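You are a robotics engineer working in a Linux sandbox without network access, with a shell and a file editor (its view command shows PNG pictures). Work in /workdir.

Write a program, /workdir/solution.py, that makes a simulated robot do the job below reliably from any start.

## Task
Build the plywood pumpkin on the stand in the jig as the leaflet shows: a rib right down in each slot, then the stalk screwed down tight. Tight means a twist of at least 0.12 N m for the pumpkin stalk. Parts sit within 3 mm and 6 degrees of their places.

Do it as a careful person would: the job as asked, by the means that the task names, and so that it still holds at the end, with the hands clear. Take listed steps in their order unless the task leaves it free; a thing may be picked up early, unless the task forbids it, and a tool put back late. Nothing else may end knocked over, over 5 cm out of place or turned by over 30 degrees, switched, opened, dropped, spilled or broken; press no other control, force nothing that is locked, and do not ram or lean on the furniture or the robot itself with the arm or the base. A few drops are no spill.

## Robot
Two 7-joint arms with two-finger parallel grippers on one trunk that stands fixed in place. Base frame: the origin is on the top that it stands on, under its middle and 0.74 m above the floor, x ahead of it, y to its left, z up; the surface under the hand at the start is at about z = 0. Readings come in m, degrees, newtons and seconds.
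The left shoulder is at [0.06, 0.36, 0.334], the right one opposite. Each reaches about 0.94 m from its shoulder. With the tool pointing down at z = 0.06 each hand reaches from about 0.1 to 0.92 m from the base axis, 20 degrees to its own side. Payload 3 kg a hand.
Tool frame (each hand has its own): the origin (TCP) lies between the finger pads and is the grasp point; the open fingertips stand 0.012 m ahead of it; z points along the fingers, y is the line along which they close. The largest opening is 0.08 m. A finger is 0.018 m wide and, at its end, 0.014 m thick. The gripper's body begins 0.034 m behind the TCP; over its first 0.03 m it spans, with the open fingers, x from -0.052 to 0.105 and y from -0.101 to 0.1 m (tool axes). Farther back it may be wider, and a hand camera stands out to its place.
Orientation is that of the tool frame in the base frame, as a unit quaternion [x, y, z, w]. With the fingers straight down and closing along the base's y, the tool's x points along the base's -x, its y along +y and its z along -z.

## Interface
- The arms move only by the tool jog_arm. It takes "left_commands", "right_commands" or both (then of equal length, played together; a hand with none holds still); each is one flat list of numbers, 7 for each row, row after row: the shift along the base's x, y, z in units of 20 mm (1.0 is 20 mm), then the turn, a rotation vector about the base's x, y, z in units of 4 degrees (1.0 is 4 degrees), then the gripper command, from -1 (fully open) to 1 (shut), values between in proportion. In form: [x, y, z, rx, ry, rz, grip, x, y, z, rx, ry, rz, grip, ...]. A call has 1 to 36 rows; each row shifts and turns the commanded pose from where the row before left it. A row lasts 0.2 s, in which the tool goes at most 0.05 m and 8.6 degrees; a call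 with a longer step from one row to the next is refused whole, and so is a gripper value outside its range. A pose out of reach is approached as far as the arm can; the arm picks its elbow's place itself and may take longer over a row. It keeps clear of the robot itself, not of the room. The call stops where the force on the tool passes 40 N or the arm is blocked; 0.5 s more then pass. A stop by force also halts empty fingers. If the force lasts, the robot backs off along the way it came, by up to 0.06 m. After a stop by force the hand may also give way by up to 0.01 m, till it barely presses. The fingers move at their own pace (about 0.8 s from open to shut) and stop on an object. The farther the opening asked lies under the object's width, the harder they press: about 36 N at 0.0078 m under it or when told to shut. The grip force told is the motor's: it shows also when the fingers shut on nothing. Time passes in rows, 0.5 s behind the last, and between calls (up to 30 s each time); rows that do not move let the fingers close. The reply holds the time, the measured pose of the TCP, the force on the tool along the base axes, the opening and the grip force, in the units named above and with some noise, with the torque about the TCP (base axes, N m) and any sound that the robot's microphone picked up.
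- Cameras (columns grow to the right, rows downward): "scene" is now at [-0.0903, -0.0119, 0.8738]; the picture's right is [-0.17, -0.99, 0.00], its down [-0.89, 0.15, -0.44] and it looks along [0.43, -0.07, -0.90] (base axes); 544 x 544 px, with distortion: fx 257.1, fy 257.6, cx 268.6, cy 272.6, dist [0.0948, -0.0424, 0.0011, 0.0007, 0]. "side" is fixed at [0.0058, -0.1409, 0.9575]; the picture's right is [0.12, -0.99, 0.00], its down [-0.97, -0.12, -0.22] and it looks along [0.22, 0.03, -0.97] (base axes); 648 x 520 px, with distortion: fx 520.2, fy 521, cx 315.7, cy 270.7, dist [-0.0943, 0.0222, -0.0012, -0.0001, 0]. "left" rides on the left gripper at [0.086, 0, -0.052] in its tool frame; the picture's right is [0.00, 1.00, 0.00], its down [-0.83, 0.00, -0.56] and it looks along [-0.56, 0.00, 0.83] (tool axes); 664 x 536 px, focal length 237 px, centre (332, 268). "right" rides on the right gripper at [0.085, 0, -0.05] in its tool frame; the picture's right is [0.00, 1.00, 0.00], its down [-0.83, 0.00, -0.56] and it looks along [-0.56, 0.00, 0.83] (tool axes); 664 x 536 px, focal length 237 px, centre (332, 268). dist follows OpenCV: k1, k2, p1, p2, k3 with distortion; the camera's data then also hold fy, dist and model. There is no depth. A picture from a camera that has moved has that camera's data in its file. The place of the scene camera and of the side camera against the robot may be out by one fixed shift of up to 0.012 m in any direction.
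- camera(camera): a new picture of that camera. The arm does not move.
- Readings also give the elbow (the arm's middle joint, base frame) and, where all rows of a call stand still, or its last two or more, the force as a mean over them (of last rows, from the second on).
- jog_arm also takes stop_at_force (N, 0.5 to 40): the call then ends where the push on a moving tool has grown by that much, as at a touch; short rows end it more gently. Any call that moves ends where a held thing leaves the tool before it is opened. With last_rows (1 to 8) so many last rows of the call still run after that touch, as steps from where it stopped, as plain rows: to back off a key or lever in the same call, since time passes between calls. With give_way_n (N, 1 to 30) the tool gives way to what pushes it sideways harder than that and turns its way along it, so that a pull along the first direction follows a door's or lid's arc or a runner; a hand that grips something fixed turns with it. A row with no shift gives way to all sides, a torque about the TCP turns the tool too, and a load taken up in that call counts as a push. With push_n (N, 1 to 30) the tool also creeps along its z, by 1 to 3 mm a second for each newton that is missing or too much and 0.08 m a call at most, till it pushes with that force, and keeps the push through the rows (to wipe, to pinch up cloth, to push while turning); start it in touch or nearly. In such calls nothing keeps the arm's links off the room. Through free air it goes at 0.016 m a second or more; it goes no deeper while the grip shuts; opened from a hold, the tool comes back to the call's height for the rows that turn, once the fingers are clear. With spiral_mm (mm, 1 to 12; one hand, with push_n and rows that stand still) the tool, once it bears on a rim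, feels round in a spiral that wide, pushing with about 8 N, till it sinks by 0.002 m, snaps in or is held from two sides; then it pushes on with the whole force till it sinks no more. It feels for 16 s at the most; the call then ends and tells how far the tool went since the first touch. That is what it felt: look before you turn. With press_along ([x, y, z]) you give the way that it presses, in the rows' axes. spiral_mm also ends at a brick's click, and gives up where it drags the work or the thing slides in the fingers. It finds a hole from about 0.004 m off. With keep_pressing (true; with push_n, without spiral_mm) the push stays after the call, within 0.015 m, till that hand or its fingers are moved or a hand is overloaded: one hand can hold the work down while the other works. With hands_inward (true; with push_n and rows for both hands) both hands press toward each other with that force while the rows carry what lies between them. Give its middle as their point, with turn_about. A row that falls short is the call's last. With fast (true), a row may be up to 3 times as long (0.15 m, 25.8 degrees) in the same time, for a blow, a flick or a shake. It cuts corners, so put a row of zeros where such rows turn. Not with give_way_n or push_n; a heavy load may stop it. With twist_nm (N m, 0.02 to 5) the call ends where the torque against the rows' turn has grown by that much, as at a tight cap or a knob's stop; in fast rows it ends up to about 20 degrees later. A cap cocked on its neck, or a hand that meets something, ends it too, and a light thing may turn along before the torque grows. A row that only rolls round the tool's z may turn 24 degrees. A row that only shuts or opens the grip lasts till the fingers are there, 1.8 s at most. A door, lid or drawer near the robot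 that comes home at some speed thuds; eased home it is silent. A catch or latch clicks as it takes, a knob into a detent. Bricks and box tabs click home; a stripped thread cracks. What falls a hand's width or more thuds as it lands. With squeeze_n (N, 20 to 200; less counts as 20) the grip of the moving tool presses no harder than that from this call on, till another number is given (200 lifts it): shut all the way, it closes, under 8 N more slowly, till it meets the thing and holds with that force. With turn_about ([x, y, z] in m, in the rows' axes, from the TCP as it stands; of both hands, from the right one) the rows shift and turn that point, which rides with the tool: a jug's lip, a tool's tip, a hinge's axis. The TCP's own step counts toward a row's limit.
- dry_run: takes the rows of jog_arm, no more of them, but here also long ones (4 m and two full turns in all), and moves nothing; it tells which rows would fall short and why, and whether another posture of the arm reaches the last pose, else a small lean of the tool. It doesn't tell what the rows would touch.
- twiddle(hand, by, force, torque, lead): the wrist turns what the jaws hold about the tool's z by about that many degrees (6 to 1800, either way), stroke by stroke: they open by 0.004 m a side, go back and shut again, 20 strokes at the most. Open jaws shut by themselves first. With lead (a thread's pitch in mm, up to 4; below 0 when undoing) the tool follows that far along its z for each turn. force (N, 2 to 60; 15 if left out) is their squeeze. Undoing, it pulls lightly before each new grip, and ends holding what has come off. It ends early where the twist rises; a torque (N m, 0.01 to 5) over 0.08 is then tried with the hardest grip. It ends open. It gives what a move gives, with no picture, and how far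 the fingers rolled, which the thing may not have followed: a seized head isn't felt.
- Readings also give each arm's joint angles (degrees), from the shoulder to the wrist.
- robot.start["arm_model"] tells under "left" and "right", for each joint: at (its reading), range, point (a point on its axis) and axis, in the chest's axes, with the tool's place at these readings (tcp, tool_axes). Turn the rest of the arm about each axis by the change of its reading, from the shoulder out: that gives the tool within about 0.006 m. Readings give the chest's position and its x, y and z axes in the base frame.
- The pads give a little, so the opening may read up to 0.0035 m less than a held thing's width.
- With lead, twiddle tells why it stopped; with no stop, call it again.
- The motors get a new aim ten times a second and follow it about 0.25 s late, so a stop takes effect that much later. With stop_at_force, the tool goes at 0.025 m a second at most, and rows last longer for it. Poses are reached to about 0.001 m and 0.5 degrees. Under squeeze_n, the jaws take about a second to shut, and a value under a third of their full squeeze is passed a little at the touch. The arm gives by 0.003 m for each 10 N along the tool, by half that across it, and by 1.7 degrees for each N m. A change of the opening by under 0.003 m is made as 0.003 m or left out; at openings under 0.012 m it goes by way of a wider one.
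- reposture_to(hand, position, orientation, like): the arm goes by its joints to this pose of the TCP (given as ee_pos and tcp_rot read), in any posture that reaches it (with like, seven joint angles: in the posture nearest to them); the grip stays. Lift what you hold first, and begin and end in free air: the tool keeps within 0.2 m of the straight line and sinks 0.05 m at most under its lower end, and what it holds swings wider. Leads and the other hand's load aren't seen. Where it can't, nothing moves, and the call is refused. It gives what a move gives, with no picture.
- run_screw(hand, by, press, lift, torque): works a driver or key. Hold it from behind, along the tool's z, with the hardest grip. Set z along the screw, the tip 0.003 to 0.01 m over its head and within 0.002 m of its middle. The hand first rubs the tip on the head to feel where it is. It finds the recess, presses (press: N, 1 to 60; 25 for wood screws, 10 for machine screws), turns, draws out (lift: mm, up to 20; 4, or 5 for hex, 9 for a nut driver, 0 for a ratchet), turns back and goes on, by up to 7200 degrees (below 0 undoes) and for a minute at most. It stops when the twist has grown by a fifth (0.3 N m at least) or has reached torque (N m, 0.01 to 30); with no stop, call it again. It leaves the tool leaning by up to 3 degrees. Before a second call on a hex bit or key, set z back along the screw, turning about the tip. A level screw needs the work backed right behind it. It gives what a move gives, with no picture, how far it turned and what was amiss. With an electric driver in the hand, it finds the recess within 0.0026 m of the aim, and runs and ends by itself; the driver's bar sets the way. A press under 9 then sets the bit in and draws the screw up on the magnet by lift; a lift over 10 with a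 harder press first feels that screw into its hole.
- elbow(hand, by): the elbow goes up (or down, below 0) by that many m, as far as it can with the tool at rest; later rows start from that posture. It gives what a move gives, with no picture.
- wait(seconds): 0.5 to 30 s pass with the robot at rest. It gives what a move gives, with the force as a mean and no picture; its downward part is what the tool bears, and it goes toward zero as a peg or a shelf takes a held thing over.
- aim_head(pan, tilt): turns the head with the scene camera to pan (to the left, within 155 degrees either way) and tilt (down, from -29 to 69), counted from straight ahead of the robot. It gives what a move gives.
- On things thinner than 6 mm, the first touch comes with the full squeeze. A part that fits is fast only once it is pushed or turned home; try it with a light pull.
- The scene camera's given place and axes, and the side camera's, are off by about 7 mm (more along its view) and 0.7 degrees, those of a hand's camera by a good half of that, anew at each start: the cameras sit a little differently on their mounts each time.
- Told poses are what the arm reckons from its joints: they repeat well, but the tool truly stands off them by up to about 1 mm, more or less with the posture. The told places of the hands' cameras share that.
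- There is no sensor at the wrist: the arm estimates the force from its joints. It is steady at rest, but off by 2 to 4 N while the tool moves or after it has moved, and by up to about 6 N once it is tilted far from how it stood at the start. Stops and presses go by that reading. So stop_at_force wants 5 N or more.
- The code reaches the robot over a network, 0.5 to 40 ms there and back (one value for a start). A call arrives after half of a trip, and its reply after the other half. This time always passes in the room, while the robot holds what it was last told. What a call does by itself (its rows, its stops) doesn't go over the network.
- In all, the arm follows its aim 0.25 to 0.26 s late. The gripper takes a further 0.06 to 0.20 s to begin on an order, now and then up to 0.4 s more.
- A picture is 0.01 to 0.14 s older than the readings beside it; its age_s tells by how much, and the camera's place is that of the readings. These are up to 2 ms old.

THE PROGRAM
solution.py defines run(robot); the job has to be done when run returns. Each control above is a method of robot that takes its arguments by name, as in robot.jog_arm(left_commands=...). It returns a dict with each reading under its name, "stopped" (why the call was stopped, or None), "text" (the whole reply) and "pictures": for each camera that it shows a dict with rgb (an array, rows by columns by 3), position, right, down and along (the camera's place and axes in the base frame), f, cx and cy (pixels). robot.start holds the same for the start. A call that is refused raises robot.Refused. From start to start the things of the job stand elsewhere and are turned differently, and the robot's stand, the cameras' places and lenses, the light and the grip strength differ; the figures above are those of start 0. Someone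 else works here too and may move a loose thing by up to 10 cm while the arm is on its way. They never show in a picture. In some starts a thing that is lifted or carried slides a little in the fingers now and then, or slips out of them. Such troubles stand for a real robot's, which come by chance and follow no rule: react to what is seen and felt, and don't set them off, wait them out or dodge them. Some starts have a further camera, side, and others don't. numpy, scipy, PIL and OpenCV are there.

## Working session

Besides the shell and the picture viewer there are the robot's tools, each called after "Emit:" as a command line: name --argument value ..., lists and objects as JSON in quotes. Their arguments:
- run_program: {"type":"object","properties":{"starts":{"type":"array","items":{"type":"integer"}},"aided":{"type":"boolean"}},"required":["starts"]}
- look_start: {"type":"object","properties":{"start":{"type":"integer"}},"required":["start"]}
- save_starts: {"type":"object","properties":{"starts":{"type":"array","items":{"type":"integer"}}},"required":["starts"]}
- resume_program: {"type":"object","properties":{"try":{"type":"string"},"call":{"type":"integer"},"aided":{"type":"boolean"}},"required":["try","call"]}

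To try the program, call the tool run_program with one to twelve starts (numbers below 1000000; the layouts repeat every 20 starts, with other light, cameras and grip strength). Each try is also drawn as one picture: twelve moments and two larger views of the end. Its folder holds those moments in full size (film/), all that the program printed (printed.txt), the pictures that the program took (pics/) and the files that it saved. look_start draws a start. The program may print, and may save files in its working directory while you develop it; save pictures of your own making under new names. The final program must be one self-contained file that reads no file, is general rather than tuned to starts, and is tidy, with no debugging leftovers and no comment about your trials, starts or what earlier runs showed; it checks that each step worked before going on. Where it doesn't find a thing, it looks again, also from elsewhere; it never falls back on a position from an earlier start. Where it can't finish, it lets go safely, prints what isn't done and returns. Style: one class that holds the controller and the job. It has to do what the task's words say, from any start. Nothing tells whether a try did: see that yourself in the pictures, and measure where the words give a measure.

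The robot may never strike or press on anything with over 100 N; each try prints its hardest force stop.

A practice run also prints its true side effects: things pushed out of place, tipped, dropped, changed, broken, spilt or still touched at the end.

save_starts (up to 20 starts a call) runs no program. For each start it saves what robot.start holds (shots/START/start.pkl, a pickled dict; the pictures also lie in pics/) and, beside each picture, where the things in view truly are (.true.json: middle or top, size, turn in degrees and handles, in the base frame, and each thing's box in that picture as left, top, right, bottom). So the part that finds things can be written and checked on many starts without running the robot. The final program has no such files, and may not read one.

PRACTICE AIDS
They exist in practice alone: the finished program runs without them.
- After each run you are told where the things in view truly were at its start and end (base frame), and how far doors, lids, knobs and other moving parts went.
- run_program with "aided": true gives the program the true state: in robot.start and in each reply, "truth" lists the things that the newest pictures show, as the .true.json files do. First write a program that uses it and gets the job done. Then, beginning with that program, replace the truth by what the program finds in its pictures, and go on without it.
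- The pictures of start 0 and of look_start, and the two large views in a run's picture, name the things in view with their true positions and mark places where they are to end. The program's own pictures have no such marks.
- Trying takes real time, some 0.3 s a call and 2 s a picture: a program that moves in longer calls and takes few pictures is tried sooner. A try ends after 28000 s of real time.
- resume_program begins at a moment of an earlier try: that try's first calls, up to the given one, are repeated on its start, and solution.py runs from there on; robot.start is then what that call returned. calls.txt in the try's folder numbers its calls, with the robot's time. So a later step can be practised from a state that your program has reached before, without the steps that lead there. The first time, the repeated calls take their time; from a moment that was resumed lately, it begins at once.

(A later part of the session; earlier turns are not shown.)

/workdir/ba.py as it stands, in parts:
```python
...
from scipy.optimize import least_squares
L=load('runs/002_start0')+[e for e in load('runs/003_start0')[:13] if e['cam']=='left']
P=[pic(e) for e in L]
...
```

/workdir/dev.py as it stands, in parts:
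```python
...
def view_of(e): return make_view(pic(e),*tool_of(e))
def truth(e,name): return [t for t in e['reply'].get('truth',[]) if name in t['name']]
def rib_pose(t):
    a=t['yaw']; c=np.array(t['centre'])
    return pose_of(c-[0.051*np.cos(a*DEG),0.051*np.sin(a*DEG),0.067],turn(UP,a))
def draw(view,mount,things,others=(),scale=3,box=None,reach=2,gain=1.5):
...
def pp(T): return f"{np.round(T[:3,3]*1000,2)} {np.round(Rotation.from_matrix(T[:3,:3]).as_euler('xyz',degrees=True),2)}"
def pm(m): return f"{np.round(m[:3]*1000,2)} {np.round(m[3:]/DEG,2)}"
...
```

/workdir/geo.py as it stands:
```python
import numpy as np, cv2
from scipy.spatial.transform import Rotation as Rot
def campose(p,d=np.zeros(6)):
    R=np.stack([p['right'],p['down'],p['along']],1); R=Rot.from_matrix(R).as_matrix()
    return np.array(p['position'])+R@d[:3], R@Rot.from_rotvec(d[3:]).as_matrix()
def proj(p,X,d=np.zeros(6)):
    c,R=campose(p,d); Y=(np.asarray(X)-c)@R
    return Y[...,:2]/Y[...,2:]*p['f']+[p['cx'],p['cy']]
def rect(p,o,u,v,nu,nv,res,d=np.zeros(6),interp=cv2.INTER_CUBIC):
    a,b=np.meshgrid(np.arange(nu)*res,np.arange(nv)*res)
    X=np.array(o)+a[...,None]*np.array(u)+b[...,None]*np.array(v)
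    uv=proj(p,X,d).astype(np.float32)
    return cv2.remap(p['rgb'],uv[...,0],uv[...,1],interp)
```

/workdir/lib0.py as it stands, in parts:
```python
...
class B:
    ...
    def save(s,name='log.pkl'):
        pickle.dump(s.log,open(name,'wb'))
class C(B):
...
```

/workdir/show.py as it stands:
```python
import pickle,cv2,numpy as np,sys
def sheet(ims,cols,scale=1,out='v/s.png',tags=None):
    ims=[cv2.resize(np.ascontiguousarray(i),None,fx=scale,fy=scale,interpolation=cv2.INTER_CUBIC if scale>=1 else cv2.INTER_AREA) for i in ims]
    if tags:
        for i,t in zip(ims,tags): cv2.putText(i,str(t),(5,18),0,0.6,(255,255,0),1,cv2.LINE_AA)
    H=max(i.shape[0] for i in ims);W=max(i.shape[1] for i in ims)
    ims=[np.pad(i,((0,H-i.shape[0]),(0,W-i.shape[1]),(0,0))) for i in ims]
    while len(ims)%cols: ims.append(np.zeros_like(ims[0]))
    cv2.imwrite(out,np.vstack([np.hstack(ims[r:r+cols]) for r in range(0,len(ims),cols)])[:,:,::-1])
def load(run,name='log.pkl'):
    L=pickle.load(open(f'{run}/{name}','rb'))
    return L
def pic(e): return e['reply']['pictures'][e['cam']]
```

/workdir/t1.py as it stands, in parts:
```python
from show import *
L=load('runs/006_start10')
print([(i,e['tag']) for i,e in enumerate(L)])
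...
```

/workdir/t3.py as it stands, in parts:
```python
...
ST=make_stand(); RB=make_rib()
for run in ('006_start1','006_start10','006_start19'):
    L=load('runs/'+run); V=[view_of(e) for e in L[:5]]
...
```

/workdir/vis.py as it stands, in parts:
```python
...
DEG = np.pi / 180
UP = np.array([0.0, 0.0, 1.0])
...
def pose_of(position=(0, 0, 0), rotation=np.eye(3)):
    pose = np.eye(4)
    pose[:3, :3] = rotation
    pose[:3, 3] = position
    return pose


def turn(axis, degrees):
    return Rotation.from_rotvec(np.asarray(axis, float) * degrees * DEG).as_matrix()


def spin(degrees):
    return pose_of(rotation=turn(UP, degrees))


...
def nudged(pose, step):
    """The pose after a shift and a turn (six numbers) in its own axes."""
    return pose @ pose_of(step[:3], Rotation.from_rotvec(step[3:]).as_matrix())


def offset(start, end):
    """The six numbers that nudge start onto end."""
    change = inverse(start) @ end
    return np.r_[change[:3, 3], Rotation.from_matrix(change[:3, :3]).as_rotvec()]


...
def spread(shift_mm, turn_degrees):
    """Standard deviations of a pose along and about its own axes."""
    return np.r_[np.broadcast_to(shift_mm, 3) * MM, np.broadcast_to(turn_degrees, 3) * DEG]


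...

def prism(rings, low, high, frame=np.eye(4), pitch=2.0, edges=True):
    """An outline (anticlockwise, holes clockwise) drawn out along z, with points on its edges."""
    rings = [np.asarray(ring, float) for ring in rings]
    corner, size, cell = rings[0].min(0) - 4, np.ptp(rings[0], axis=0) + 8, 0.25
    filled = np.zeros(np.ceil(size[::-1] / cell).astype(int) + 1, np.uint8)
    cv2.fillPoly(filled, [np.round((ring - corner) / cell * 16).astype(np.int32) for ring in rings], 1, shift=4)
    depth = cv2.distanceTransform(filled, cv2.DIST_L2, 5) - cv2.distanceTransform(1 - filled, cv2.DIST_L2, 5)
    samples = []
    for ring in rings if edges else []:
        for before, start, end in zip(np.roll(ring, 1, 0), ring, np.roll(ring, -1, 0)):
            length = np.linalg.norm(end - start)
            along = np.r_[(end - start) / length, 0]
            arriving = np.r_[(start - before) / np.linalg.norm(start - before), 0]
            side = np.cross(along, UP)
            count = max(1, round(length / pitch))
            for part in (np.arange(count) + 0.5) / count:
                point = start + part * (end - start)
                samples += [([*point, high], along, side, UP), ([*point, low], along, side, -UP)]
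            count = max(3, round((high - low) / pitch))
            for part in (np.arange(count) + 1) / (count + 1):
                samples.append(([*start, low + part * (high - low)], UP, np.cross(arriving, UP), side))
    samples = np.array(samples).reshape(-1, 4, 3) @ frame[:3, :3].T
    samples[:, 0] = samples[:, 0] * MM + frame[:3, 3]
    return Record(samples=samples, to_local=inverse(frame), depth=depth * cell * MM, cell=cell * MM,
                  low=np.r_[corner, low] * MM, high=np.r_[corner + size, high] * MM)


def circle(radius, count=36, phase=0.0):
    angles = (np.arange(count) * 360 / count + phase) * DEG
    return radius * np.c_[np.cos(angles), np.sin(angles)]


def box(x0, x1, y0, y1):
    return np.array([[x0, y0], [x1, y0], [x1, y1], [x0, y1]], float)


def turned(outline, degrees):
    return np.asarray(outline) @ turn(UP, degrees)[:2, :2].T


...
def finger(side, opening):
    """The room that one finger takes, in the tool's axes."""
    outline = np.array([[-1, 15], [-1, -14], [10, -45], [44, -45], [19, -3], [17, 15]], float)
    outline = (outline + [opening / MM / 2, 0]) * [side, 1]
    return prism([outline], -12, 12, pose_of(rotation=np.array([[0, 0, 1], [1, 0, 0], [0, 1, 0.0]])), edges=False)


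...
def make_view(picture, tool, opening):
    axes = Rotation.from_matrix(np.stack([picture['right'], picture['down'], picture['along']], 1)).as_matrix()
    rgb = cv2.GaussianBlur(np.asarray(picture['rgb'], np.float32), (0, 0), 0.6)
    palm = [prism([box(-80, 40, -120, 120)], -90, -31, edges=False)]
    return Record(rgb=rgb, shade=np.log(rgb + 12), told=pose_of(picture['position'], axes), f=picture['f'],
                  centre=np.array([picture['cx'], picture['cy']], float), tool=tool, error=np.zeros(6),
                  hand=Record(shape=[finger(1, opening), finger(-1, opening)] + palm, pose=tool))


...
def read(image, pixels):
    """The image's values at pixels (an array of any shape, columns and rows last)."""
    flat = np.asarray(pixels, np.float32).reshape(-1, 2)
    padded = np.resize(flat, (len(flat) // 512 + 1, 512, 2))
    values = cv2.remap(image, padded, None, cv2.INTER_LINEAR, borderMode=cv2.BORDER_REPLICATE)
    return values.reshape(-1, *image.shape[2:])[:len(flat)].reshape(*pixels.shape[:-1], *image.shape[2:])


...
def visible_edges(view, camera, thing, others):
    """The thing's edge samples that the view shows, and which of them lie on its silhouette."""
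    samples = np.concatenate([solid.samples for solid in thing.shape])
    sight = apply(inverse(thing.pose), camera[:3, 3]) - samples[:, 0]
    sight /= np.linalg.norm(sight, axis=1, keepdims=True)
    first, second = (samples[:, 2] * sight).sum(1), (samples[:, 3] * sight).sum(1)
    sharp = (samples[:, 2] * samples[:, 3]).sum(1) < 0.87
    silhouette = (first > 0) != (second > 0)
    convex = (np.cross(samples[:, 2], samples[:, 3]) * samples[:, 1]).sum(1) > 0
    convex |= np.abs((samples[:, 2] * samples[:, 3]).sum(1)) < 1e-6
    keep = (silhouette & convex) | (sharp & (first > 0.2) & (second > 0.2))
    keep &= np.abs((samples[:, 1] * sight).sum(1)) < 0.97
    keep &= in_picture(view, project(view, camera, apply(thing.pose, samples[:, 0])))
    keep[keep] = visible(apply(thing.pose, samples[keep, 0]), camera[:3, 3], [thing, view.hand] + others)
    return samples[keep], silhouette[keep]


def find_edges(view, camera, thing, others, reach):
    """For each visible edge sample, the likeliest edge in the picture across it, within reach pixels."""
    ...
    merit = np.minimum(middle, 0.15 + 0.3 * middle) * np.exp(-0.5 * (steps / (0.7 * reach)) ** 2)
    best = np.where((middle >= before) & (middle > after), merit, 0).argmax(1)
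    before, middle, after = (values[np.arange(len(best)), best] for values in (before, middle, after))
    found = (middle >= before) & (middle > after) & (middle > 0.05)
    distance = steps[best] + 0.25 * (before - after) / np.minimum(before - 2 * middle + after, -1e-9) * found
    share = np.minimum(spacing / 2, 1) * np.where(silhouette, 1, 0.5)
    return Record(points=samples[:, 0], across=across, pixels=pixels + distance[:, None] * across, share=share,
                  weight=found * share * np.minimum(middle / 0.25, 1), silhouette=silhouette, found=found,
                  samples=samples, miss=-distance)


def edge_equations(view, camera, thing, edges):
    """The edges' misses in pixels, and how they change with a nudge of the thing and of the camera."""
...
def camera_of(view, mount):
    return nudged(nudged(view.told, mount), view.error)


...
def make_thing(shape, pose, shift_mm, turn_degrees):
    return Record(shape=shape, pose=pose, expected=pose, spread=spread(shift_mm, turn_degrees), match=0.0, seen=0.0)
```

View /workdir/v/s.png

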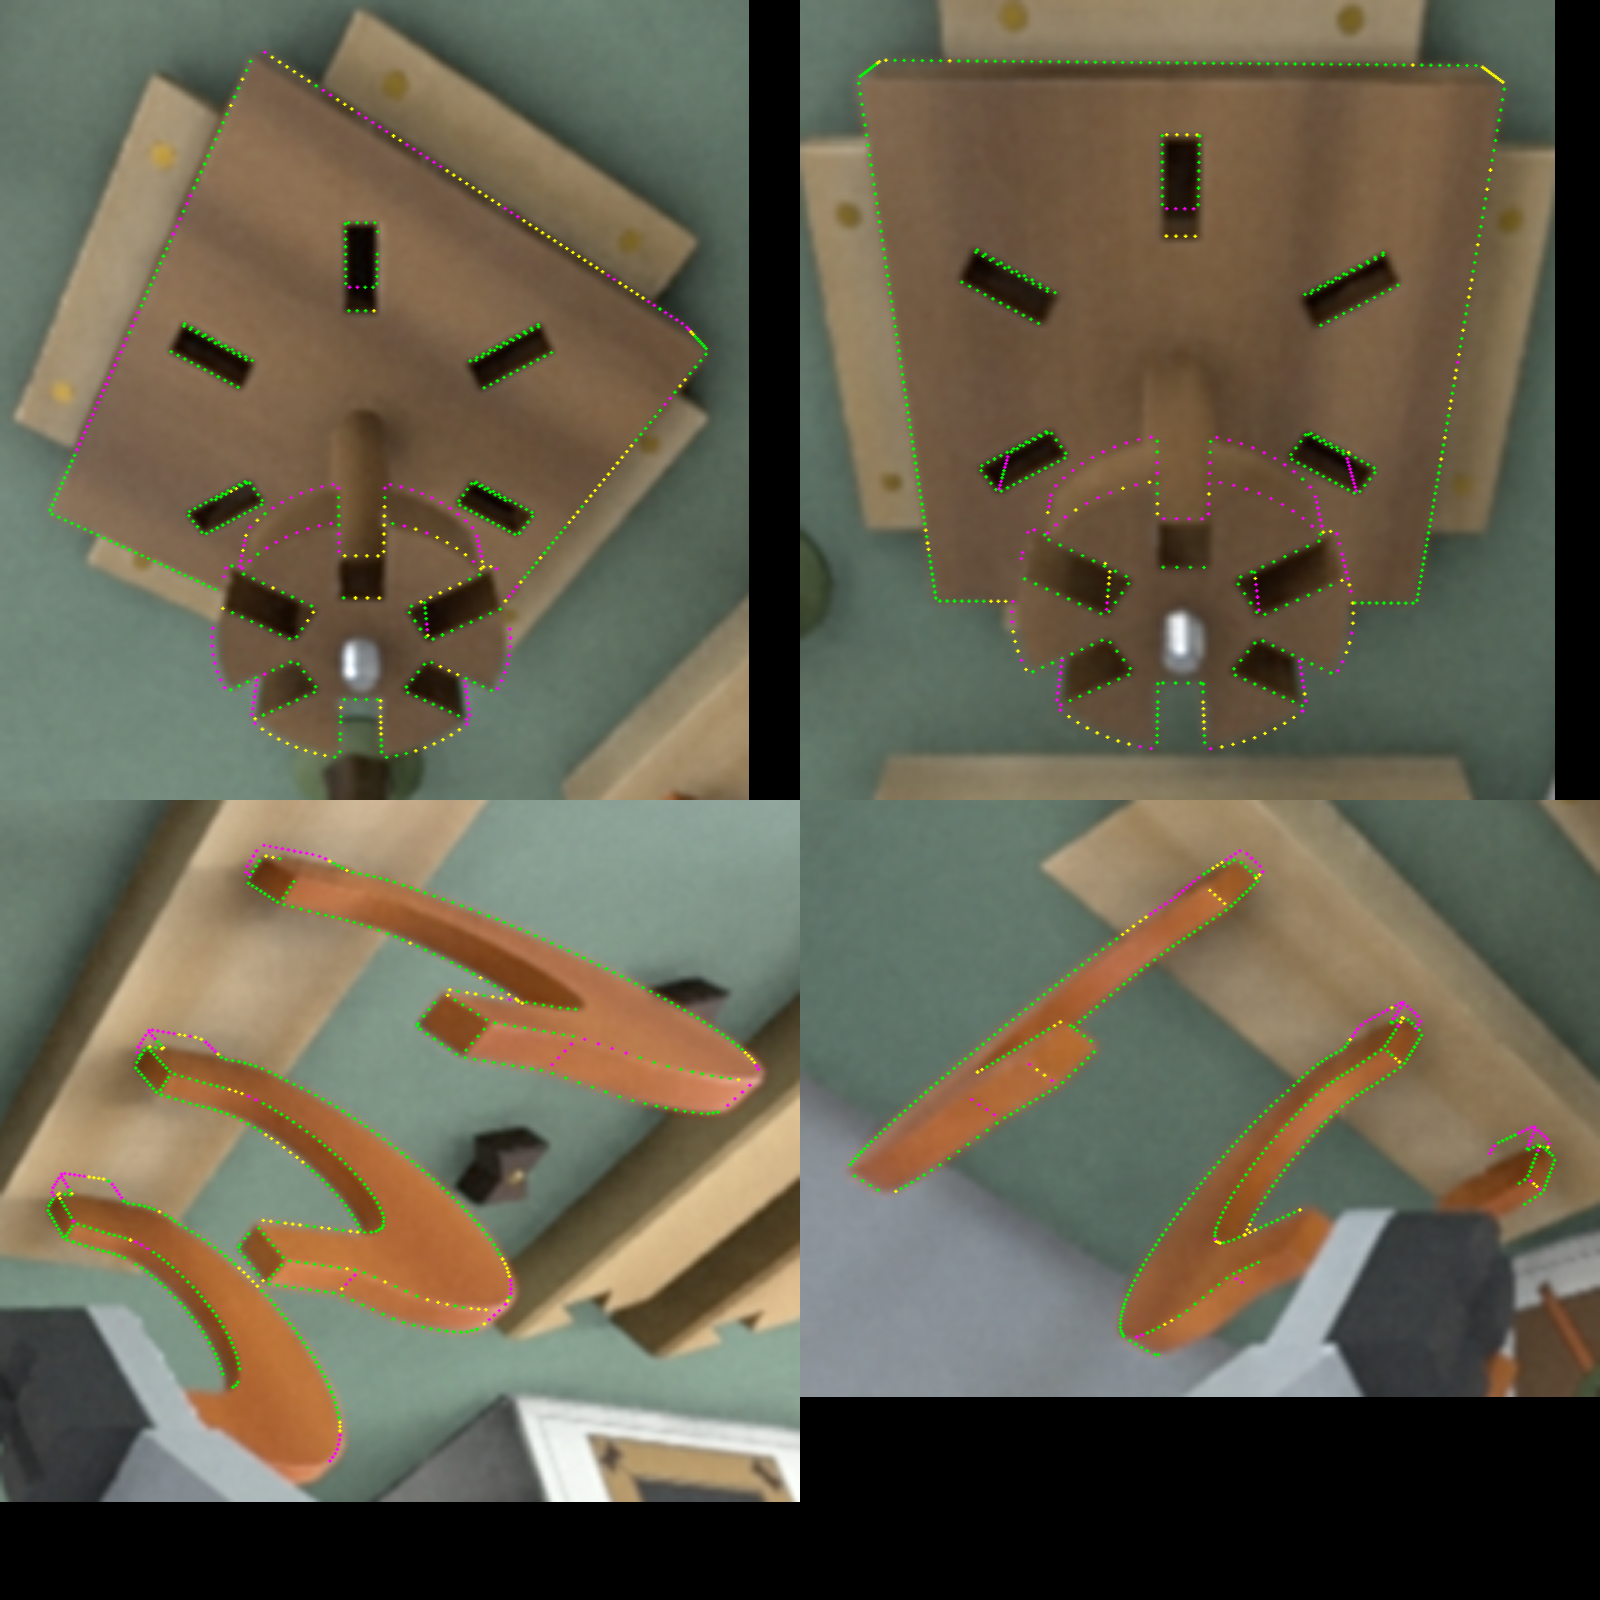

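```bash
cd /workdir; cat > t2.py <<'E'
from show import *
ims=[];tags=[]
for run in ('002_start0','003_start0','004_start0'):
    L=load('runs/'+run)
    for i,e in enumerate(L):
        if e['cam'] in('left','right'): ims.append(pic(e)['rgb']); tags.append(f"{run[:3]} {i} {e['cam'][0]} {e['tag']}")
sheet(ims,8,0.33,'v/s.png',tags)
E
python t2.py
```

```text
(no output)
```

View /workdir/v/s.png

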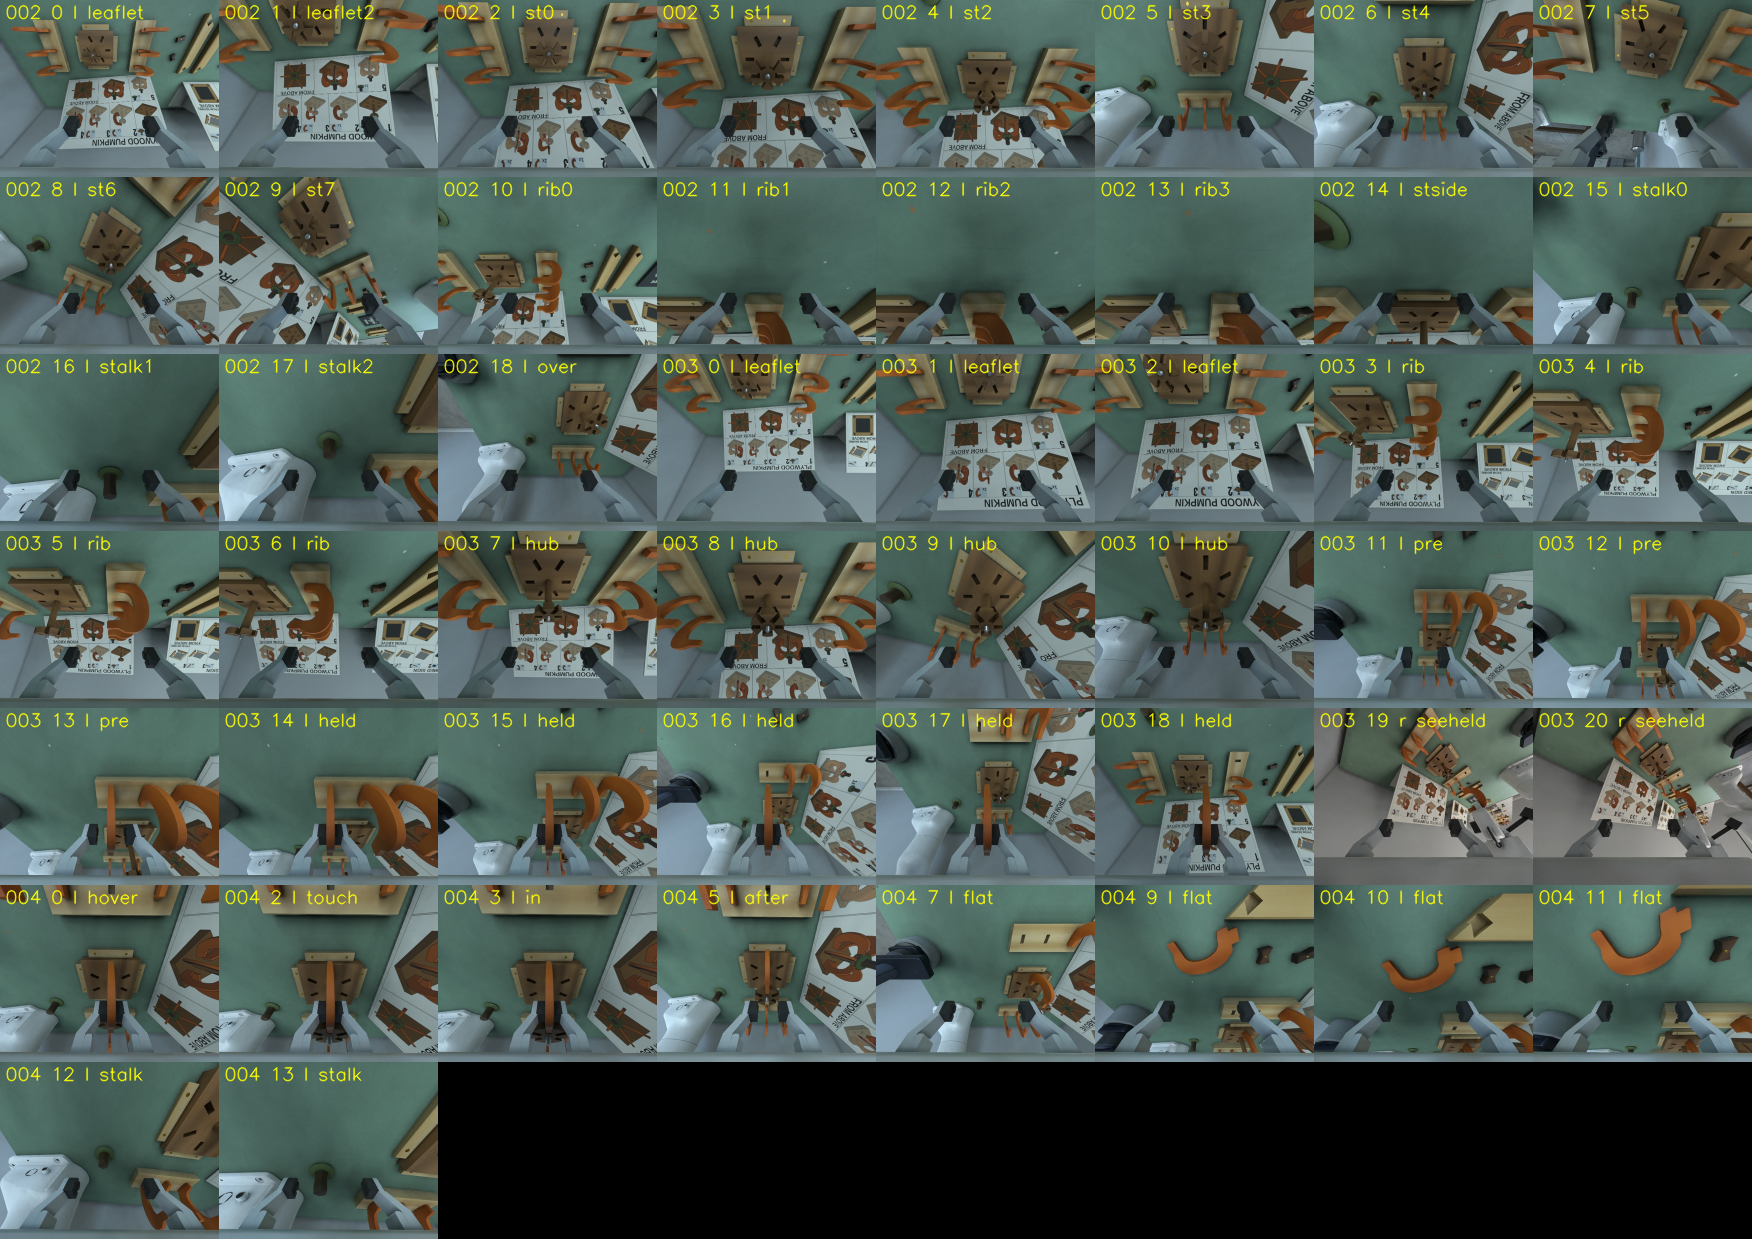

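```bash
cd /workdir; python - <<'E'
s=open('vis.py').read()
s=s.replace('''def prism(rings, low, high, frame=np.eye(4), pitch=2.0, edges=True):
    """An outline (anticlockwise, holes clockwise) drawn out along z, with points on its edges."""''','''def prism(rings, low, high, edges=('top', 'bottom', 'sides'), frame=np.eye(4), pitch=2.0):
    """An outline (anticlockwise, holes clockwise) drawn out along z, with samples of the named edges.

    A sample holds a point, the edge's direction and the normals of the two faces that meet there.
    """''')
s=s.replace('''    for ring in rings if edges else []:''','''    for ring in rings:''')
s=s.replace('''                samples += [([*point, high], along, side, UP), ([*point, low], along, side, -UP)]
            count = max(3, round((high - low) / pitch))
''','''                samples += [([*point, z], along, side, face) for name, z, face
                            in (('top', high, UP), ('bottom', low, -UP)) if name in edges]
            count = max(3, round((high - low) / pitch)) if 'sides' in edges else 0
''')
s=s.replace("prism([outline], -12, 12, pose_of(rotation=np.array([[0, 0, 1], [1, 0, 0], [0, 1, 0.0]])), edges=False)","prism([outline], -12, 12, (), pose_of(rotation=np.array([[0, 0, 1], [1, 0, 0], [0, 1, 0.0]])))")
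s=s.replace("-90, -31, edges=False)","-90, -31, ())")
s=s.replace("    return samples[keep], silhouette[keep]","    visible_edges.index = np.flatnonzero(keep)\n    return samples[keep], silhouette[keep]")
s=s.replace("samples=samples, miss=-distance)","samples=samples, miss=-distance, index=visible_edges.index)")
open('vis.py','w').write(s)
E
cat > shapes.py <<'E'
from vis import *
SLOT_HEADINGS = (30, 90, 150, 210, 270, 330)
SP=dict(half=66.1,top=21,s0=34.4,s1=55.6,sw=4.25,hr=27.1,h0=103.3,h1=117.2,n0=12.1,nw=4.3,stud=3,st=126.1)
def make_stand(half=66,top=21,s0=34.4,s1=55.6,sw=4.25,hr=28,h0=103,h1=117.5,n0=12,nw=4.3,post=7.5,stud=3,st=127):
    base=prism([box(-half,half,-half,half)]+[turned(box(s0,s1,-sw,sw)[::-1],a) for a in SLOT_HEADINGS],0,top,('top',))
    gap=np.degrees(np.arcsin(nw/hr))
    arc=np.linspace(gap,60-gap,6)*DEG
    one=np.r_[[[n0,-nw],[n0,nw]],hr*np.c_[np.cos(arc),np.sin(arc)]]
    hub=prism([np.vstack([turned(one,a) for a in SLOT_HEADINGS])],h0,h1)
    return [base,hub,prism([circle(post,24)],top,h0,()),prism([circle(stud,16)],h1,st,('sides',))]
RIB0=np.array([[12.5,115.5],[31.1,115.5],[41.8,122.0],[46.4,122.8],[52.2,123.2],[58.2,122.8],[63.9,120.8],[69.2,117.0],[73.9,112.2],[78.2,106.4],[81.8,99.5],[84.5,92.0],[86.4,83.2],[87.2,72.0],[86.6,60.8],[84.8,50.8],[81.8,42.0],[77.6,34.8],[71.8,28.5],[70.1,25.8],[66.8,23.0],[62.0,21.5],[55.2,21.4],[55.2,10.5],[53.8,9.0],[36.2,9.0],[34.8,10.5],[34.8,21.4],[28.5,21.4],[28.5,36.6],[38.9,39.6],[44.5,40.5],[49.5,42.4],[53.9,46.8],[57.2,53.0],[59.8,61.4],[60.9,70.8],[60.2,79.5],[58.2,87.0],[55.4,93.2],[51.4,98.0],[47.0,100.5],[42.6,101.4],[14.8,102.2],[12.5,104.5]])[::-1]
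RIB0=(RIB0-[45,9])*1.015+[45,9]
UPRIGHT=pose_of(rotation=np.array([[1,0,0],[0,0,-1],[0,1,0.]]))
def make_rib(outline=RIB0,th=4):
    return [prism([outline],-th,th,frame=UPRIGHT)]
def socket(z=20.5): return prism([box(10,85,-25,25)],0,z,())
KP=dict(af=24.1,dr=22,dz=4,sh=39.1,af2=21.2,top=42)
def make_stalk(af=24,dr=22,dz=4,sh=39,af2=21,top=42):
    return [prism([circle(dr,36)],0,dz,('top','bottom')),prism([circle(af/np.sqrt(3),6)],dz,sh,('bottom','sides')),prism([circle(af2/np.sqrt(3),6)],sh,top,('top',))]
E
cat > t4.py <<'E'
from dev import *
ims=[]
L=load('runs/004_start0')
import geo
d=np.load('d0.npy')
p=pic(L[11]); t=[t for t in truth(L[11],'rib') if t['tilt']>30]; print(t)
c=t[0]['centre']
im=geo.rect(p,[c[0]-0.075,c[1]+0.075,0.008],[1,0,0],[0,-1,0],1000,1000,0.00015,d)
ims.append((255*(im/255.*1.5).clip(0,1)**0.8).astype(np.uint8))
L=load('runs/002_start0')
im=pic(L[16])['rgb'][270:400,270:400]
im=(255*(im/255.*2.2).clip(0,1)**0.8).astype(np.uint8)
ims.append(cv2.resize(im,(800,800),interpolation=cv2.INTER_CUBIC))
sheet(ims,2,0.9)
E
python t4.py
```

```text
[{'name': 'pumpkin rib', 'centre': [0.223, 0.204, 0.004], 'size': [0.076, 0.008, 0.116], 'yaw': -65.0, 'tilt': 90, 'foot_top_z': [0.0, 0.008]}]
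```

View /workdir/v/s.png

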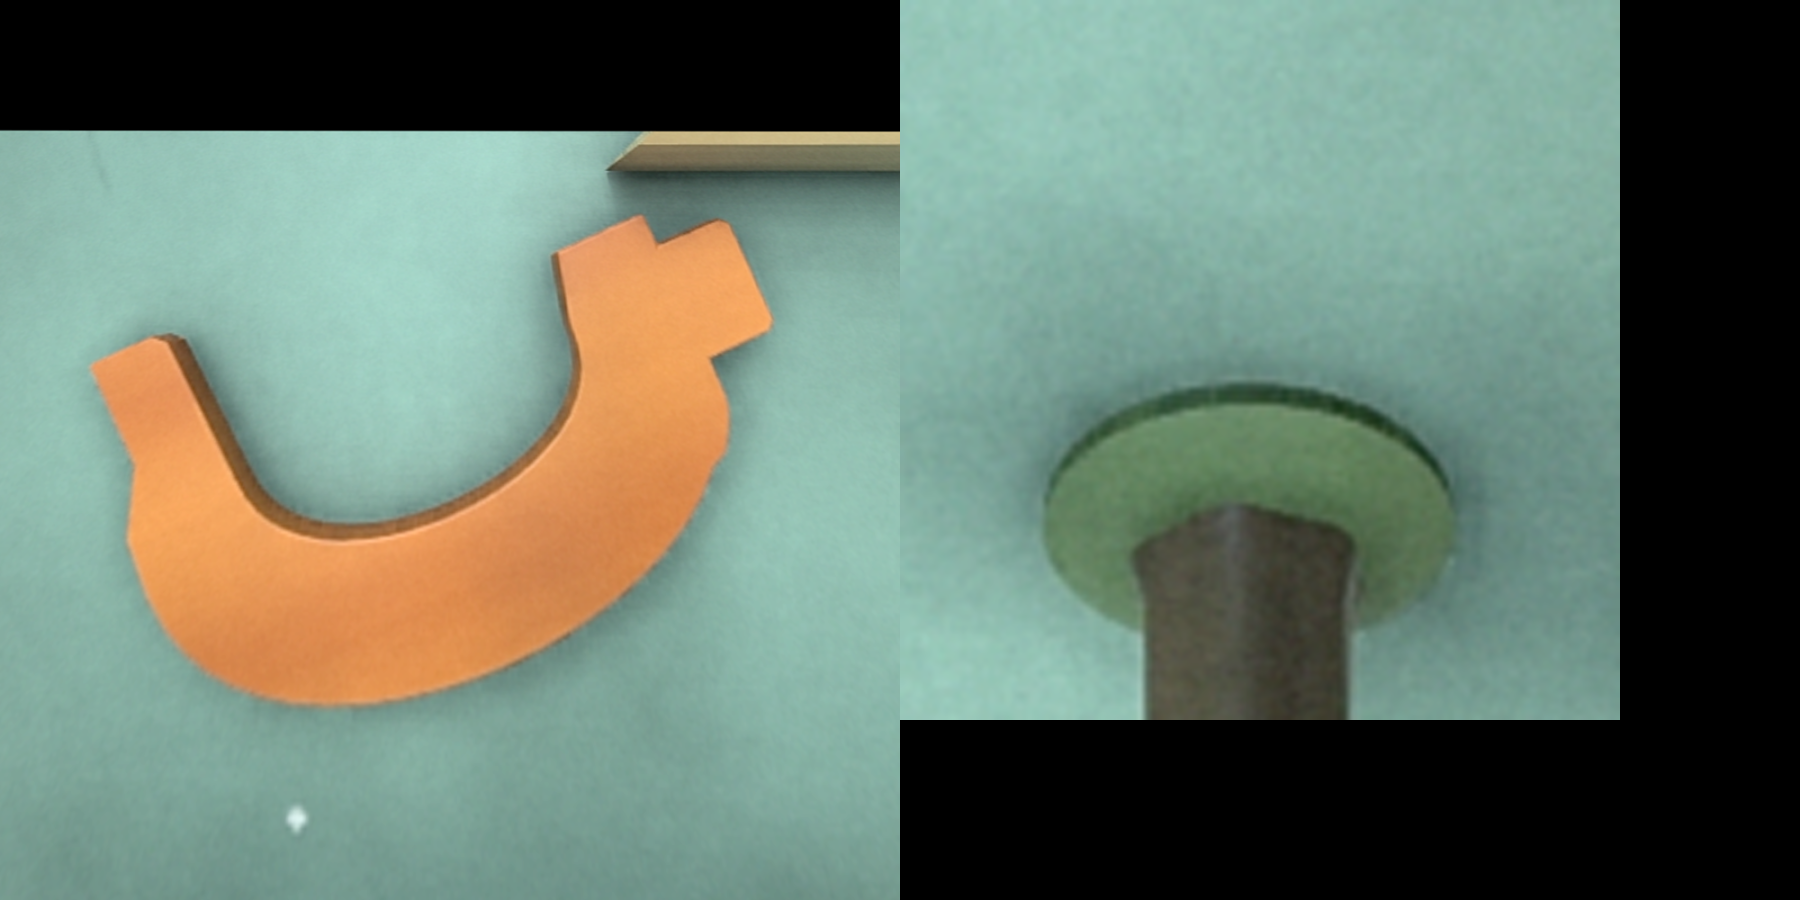

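```bash
cd /workdir; python - <<'E'
s=open('shapes.py').read()
s=s[:s.index('KP=')]+'''KP=dict(af=24.1,dr=22,dz=4,af0=27.1,z0=10.1,sh=39.1,af2=21.2,top=42)
def make_stalk(af=24,dr=22,dz=4,af0=27,z0=10,sh=39,af2=21,top=42):
    H=lambda a:[circle(a/np.sqrt(3),6)]
    return [prism([circle(dr,36)],0,dz,('top','bottom')),prism(H(af0),dz,dz+1,('bottom',)),prism(H(af),z0,sh,('sides',)),prism(H(af2),sh,top,('top',)),prism(H(af),dz,z0,())]
'''
open('shapes.py','w').write(s)
E
cat > refine.py <<'E'
from dev import *
import pickle
def build(th):
    sp=dict(zip(SP,th[:len(SP)])); kp=dict(zip(KP,th[len(SP):len(SP)+len(KP)])); r=th[len(SP)+len(KP):]
    return dict(stand=make_stand(**sp),stalk=make_stalk(**kp),rib=make_rib(r[1:].reshape(-1,2),r[0]))
def pts(sh): return np.concatenate([s.samples[:,0] for s in sh])
th0=np.r_[list(SP.values()),list(KP.values()),4.01,RIB0.ravel()]
names=list(SP)+list(KP)+['th']
th=th0.copy(); SH=build(th)
sets=[]
def ribs_of(e): 
    return [make_thing('rib',rib_pose(t),[2,2,0.05],[0.3,0.3,1]) for t in truth(e,'rib')]
def mkset(entries,ribs,S,stalk):
    T=[make_thing('stand',pose_of([S[0],S[1],0]),[3,3,0.05],[0.03,0.03,3])]+ribs
    if stalk: T.append(make_thing('stalk',pose_of([*stalk['centre'][:2],0],turn(UP,stalk['yaw'])),[3,3,0.05],[0.05,0.05,30]))
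    for t in T: t.kind=t.shape; t.sock=True
    return Record(V=[view_of(e) for e in entries],T=T,m=np.zeros(6),only=None)
for run in ('006_start1','006_start10','006_start19'):
    L=load('runs/'+run); sets.append(mkset(L[:6],ribs_of(L[0]),truth(L[0],'stand')[0]['centre'],truth(L[0],'stalk')[0]))
A=load('runs/002_start0'); B=load('runs/003_start0'); C=load('runs/004_start0')
s0=mkset([A[i] for i in (0,2,3,4,5,6,7,8,9,10,15,16,17,18)]+B[3:13],ribs_of(sets and load('runs/006_start10')[0]),[.365,-.135],dict(centre=[.170,-.247],yaw=truth(A[17],'stalk')[0]['yaw'] if truth(A[17],'stalk') else 0))
print(truth(A[17],'stalk'),truth(C[13],'stalk'))
s0.m=np.load('d0.npy'); sets.append(s0)
def setshapes():
    for s in sets:
        for t in s.T: t.shape=SH[t.kind]+([socket()] if t.kind=='rib' and t.sock else [])
setshapes()
for s in sets:
    s.m=fit(s.V,s.T[:1],s.m,s.T[1:],reaches=(10,8,6,4),mount_spread=spread(4,0.5))
    k=s.T[-1]; best=[]
    for a in range(0,60,10):
        c=make_thing(k.shape,k.expected@spin(a),[3,3,0.05],[0.05,0.05,30]); fit(s.V,[c],s.m,s.T[:-1],reaches=(4,3,2)); best.append((c.match,a,c.pose))
    print([round(b[0],2) for b in best]); k.pose=k.expected=max(best,key=lambda b:b[0])[2]
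    s.m=fit(s.V,s.T,s.m,reaches=(4,3,2),mount_spread=spread(4,0.5))
    print(pm(s.m),[round(t.match,2) for t in s.T])
# flat rib
best=[]
fv=[view_of(e) for e in C[9:12]]
for flip in (90,-90):
  for a in (-65,115):
    R=turn(UP,a)@turn([1,0,0],flip); T=pose_of(np.array([.223,.204,.004])-R@[.051,0,.067],R)
    c=make_thing(SH['rib'],T,[3,0.05,3],[0.05,3,0.05]); fit(fv,[c],s0.m,reaches=(8,6,4,3,2)); best.append((c.match,c))
print([b[0] for b in best]); c=max(best,key=lambda b:b[0])[1]; c.kind='rib'; c.sock=False; c.expected=c.pose
for v in s0.V: v.only=s0.T[:]
for v in fv: v.only=[c]
s0.V+=fv; s0.T.append(c)
for it in range(7):
    base={k:pts(v) for k,v in SH.items()}
    D={k:np.zeros((len(v),3,len(th))) for k,v in base.items()}
    for j in range(len(th)):
        t2=th.copy(); t2[j]+=1e-5
        k='stand' if j<len(SP) else 'stalk' if j<len(SP)+len(KP) else 'rib'
        r=t2[len(SP)+len(KP):]
        sh=make_stand(**dict(zip(SP,t2))) if k=='stand' else make_stalk(**dict(zip(KP,t2[len(SP):]))) if k=='stalk' else make_rib(r[1:].reshape(-1,2),r[0])
        D[k][:,:,j]=(pts(sh)-base[k])/1e-5
    n=len(th); sig=[np.r_[np.full(len(names),2.0),np.full(n-len(names),0.7)]]; state=[th-th0]
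    for s in sets:
        s.i=n; n+=6; sig.append(spread(6,0.6)); state.append(s.m)
        for t in s.T: t.i=n; n+=6; sig.append(t.spread); state.append(offset(t.expected,t.pose))
        for v in s.V: v.i=n; n+=6; sig.append(spread(0.25,0.04)); state.append(v.error)
    sig=np.concatenate(sig); state=np.concatenate(state)
    H=np.diag(sig**-2); g=state/sig**2
    # keep each rib vertex from sliding along the outline
    P=th0[len(names):].reshape(-1,2)
    for i in range(len(P)):
        a=P[i]-P[i-1]; b=P[(i+1)%len(P)]-P[i]; a/=np.linalg.norm(a); b/=np.linalg.norm(b)
        if a@b>0.9:
            tt=(a+b)/2; ix=len(names)+2*i+np.arange(2); H[np.ix_(ix,ix)]+=np.outer(tt,tt)*100; g[ix]+=tt*100*(tt@state[ix])
    allm=[]
    for s in sets:
        for v in s.V:
            cam=camera_of(v,s.m); TT=getattr(v,'only',None) or s.T
            for t in TT:
                e=find_edges(v,cam,t,[o for o in TT if o is not t],2)
                if not e: continue
                miss,bt,bc=edge_equations(v,cam,t,e); sc=0.8 if it<3 else 0.5
                w=e.weight/(1+(miss/sc)**2)**2/0.7**2
                J=np.c_[np.einsum('ni,nij->nj',bt[:,:3],D[t.kind][e.index]),bt,bc,bc]
                ix=np.r_[np.arange(len(th)),t.i+np.arange(6),s.i+np.arange(6),v.i+np.arange(6)]
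                H[np.ix_(ix,ix)]+=J.T@(J*w[:,None]); g[ix]+=J.T@(w*miss); allm.append(miss[e.found])
    st=-np.linalg.solve(H*np.outer(sig,sig),g*sig)*sig
    th=th+st[:len(th)]; SH=build(th); setshapes()
    for s in sets:
        s.m=s.m+st[s.i:s.i+6]
        for t in s.T: t.pose=nudged(t.pose,st[t.i:t.i+6])
        for v in s.V: v.error=v.error+st[v.i:v.i+6]
    print(it,np.median(abs(np.concatenate(allm))))
print({k:round(float(x),2) for k,x in zip(names,th)})
print(np.round(th[len(names):].reshape(-1,2),1).tolist())
for s in sets:
    print(pm(s.m),'|',pp(s.T[0].pose)); print('   ',[np.round(offset(t.expected,t.pose)[:2]*1000,1).tolist() for t in s.T[1:]]); print('  verr',pm(np.std([v.error for v in s.V],0)))
np.save('th.npy',th); np.save('d0.npy',s0.m)
sheet([draw(fv[2],s0.m,[c],[],600),draw(s0.V[11],s0.m,[s0.T[-2]],[],600,gain=2),draw(s0.V[12],s0.m,[s0.T[-2]],[],600,gain=2),draw(s0.V[21],s0.m,s0.T[:1],[],600),draw(s0.V[17],s0.m,s0.T[1:2],[],600),draw(sets[1].V[5],sets[1].m,sets[1].T[4:6],[],600)],3)
E
time python refine.py
```

```text
[{'name': 'pumpkin stalk', 'centre': [0.17, -0.247, 0.021], 'size': [0.05, 0.05, 0.042], 'yaw': -78.0, 'tilt': 0, 'foot_top_z': [0.0, 0.042]}] [{'name': 'pumpkin stalk', 'centre': [0.17, -0.247, 0.021], 'size': [0.05, 0.05, 0.042], 'yaw': -78.0, 'tilt': 0, 'foot_top_z': [0.0, 0.042]}]
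[np.float64(0.38), np.float64(0.41), np.float64(0.39), np.float64(0.36), np.float64(0.37), np.float64(0.39)]
[ 1.37 -1.49 -9.41] [-0.42  0.03 -0.73] [np.float64(0.92), np.float64(0.88), np.float64(0.87), np.float64(0.9), np.float64(0.93), np.float64(0.93), np.float64(0.88), np.float64(0.45)]
[np.float64(0.27), np.float64(0.28), np.float64(0.26), np.float64(0.27), np.float64(0.27), np.float64(0.25)]
[-1.73  2.61 -2.87] [ 0.03  0.1  -0.22] [np.float64(0.88), np.float64(0.86), np.float64(0.87), np.float64(0.92), np.float64(0.9), np.float64(0.94), np.float64(0.87), np.float64(0.33)]
[np.float64(0.34), np.float64(0.35), np.float64(0.32), np.float64(0.31), np.float64(0.36), np.float64(0.34)]
[-3.24 -1.38 -2.02] [-0.19 -0.06  0.04] [np.float64(0.92), np.float64(0.89), np.float64(0.9), np.float64(0.92), np.float64(0.91), np.float64(0.94), np.float64(0.89), np.float64(0.33)]
[np.float64(0.3), np.float64(0.29), np.float64(0.29), np.float64(0.28), np.float64(0.3), np.float64(0.31)]
[-1.81 -2.53  3.43] [ 0.03 -0.03 -0.18] [np.float64(0.85), np.float64(0.84), np.float64(0.86), np.float64(0.85), np.float64(0.85), np.float64(0.82), np.float64(0.87), np.float64(0.34)]
[np.float64(0.6187667759589214), np.float64(0.0501763916428625), np.float64(0.1382470891046965), np.float64(0.11436081918122172)]Traceback (most recent call last):
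  File "/workdir/refine.py", line 55, in <module>
    D[k][:,:,j]=(pts(sh)-base[k])/1e-5
                 ~~~~~~~^~~~~~~~
ValueError: operands could not be broadcast together with shapes (318,3) (312,3) 

real	0m11.546s
user	0m10.004s
sys	0m0.945s
```

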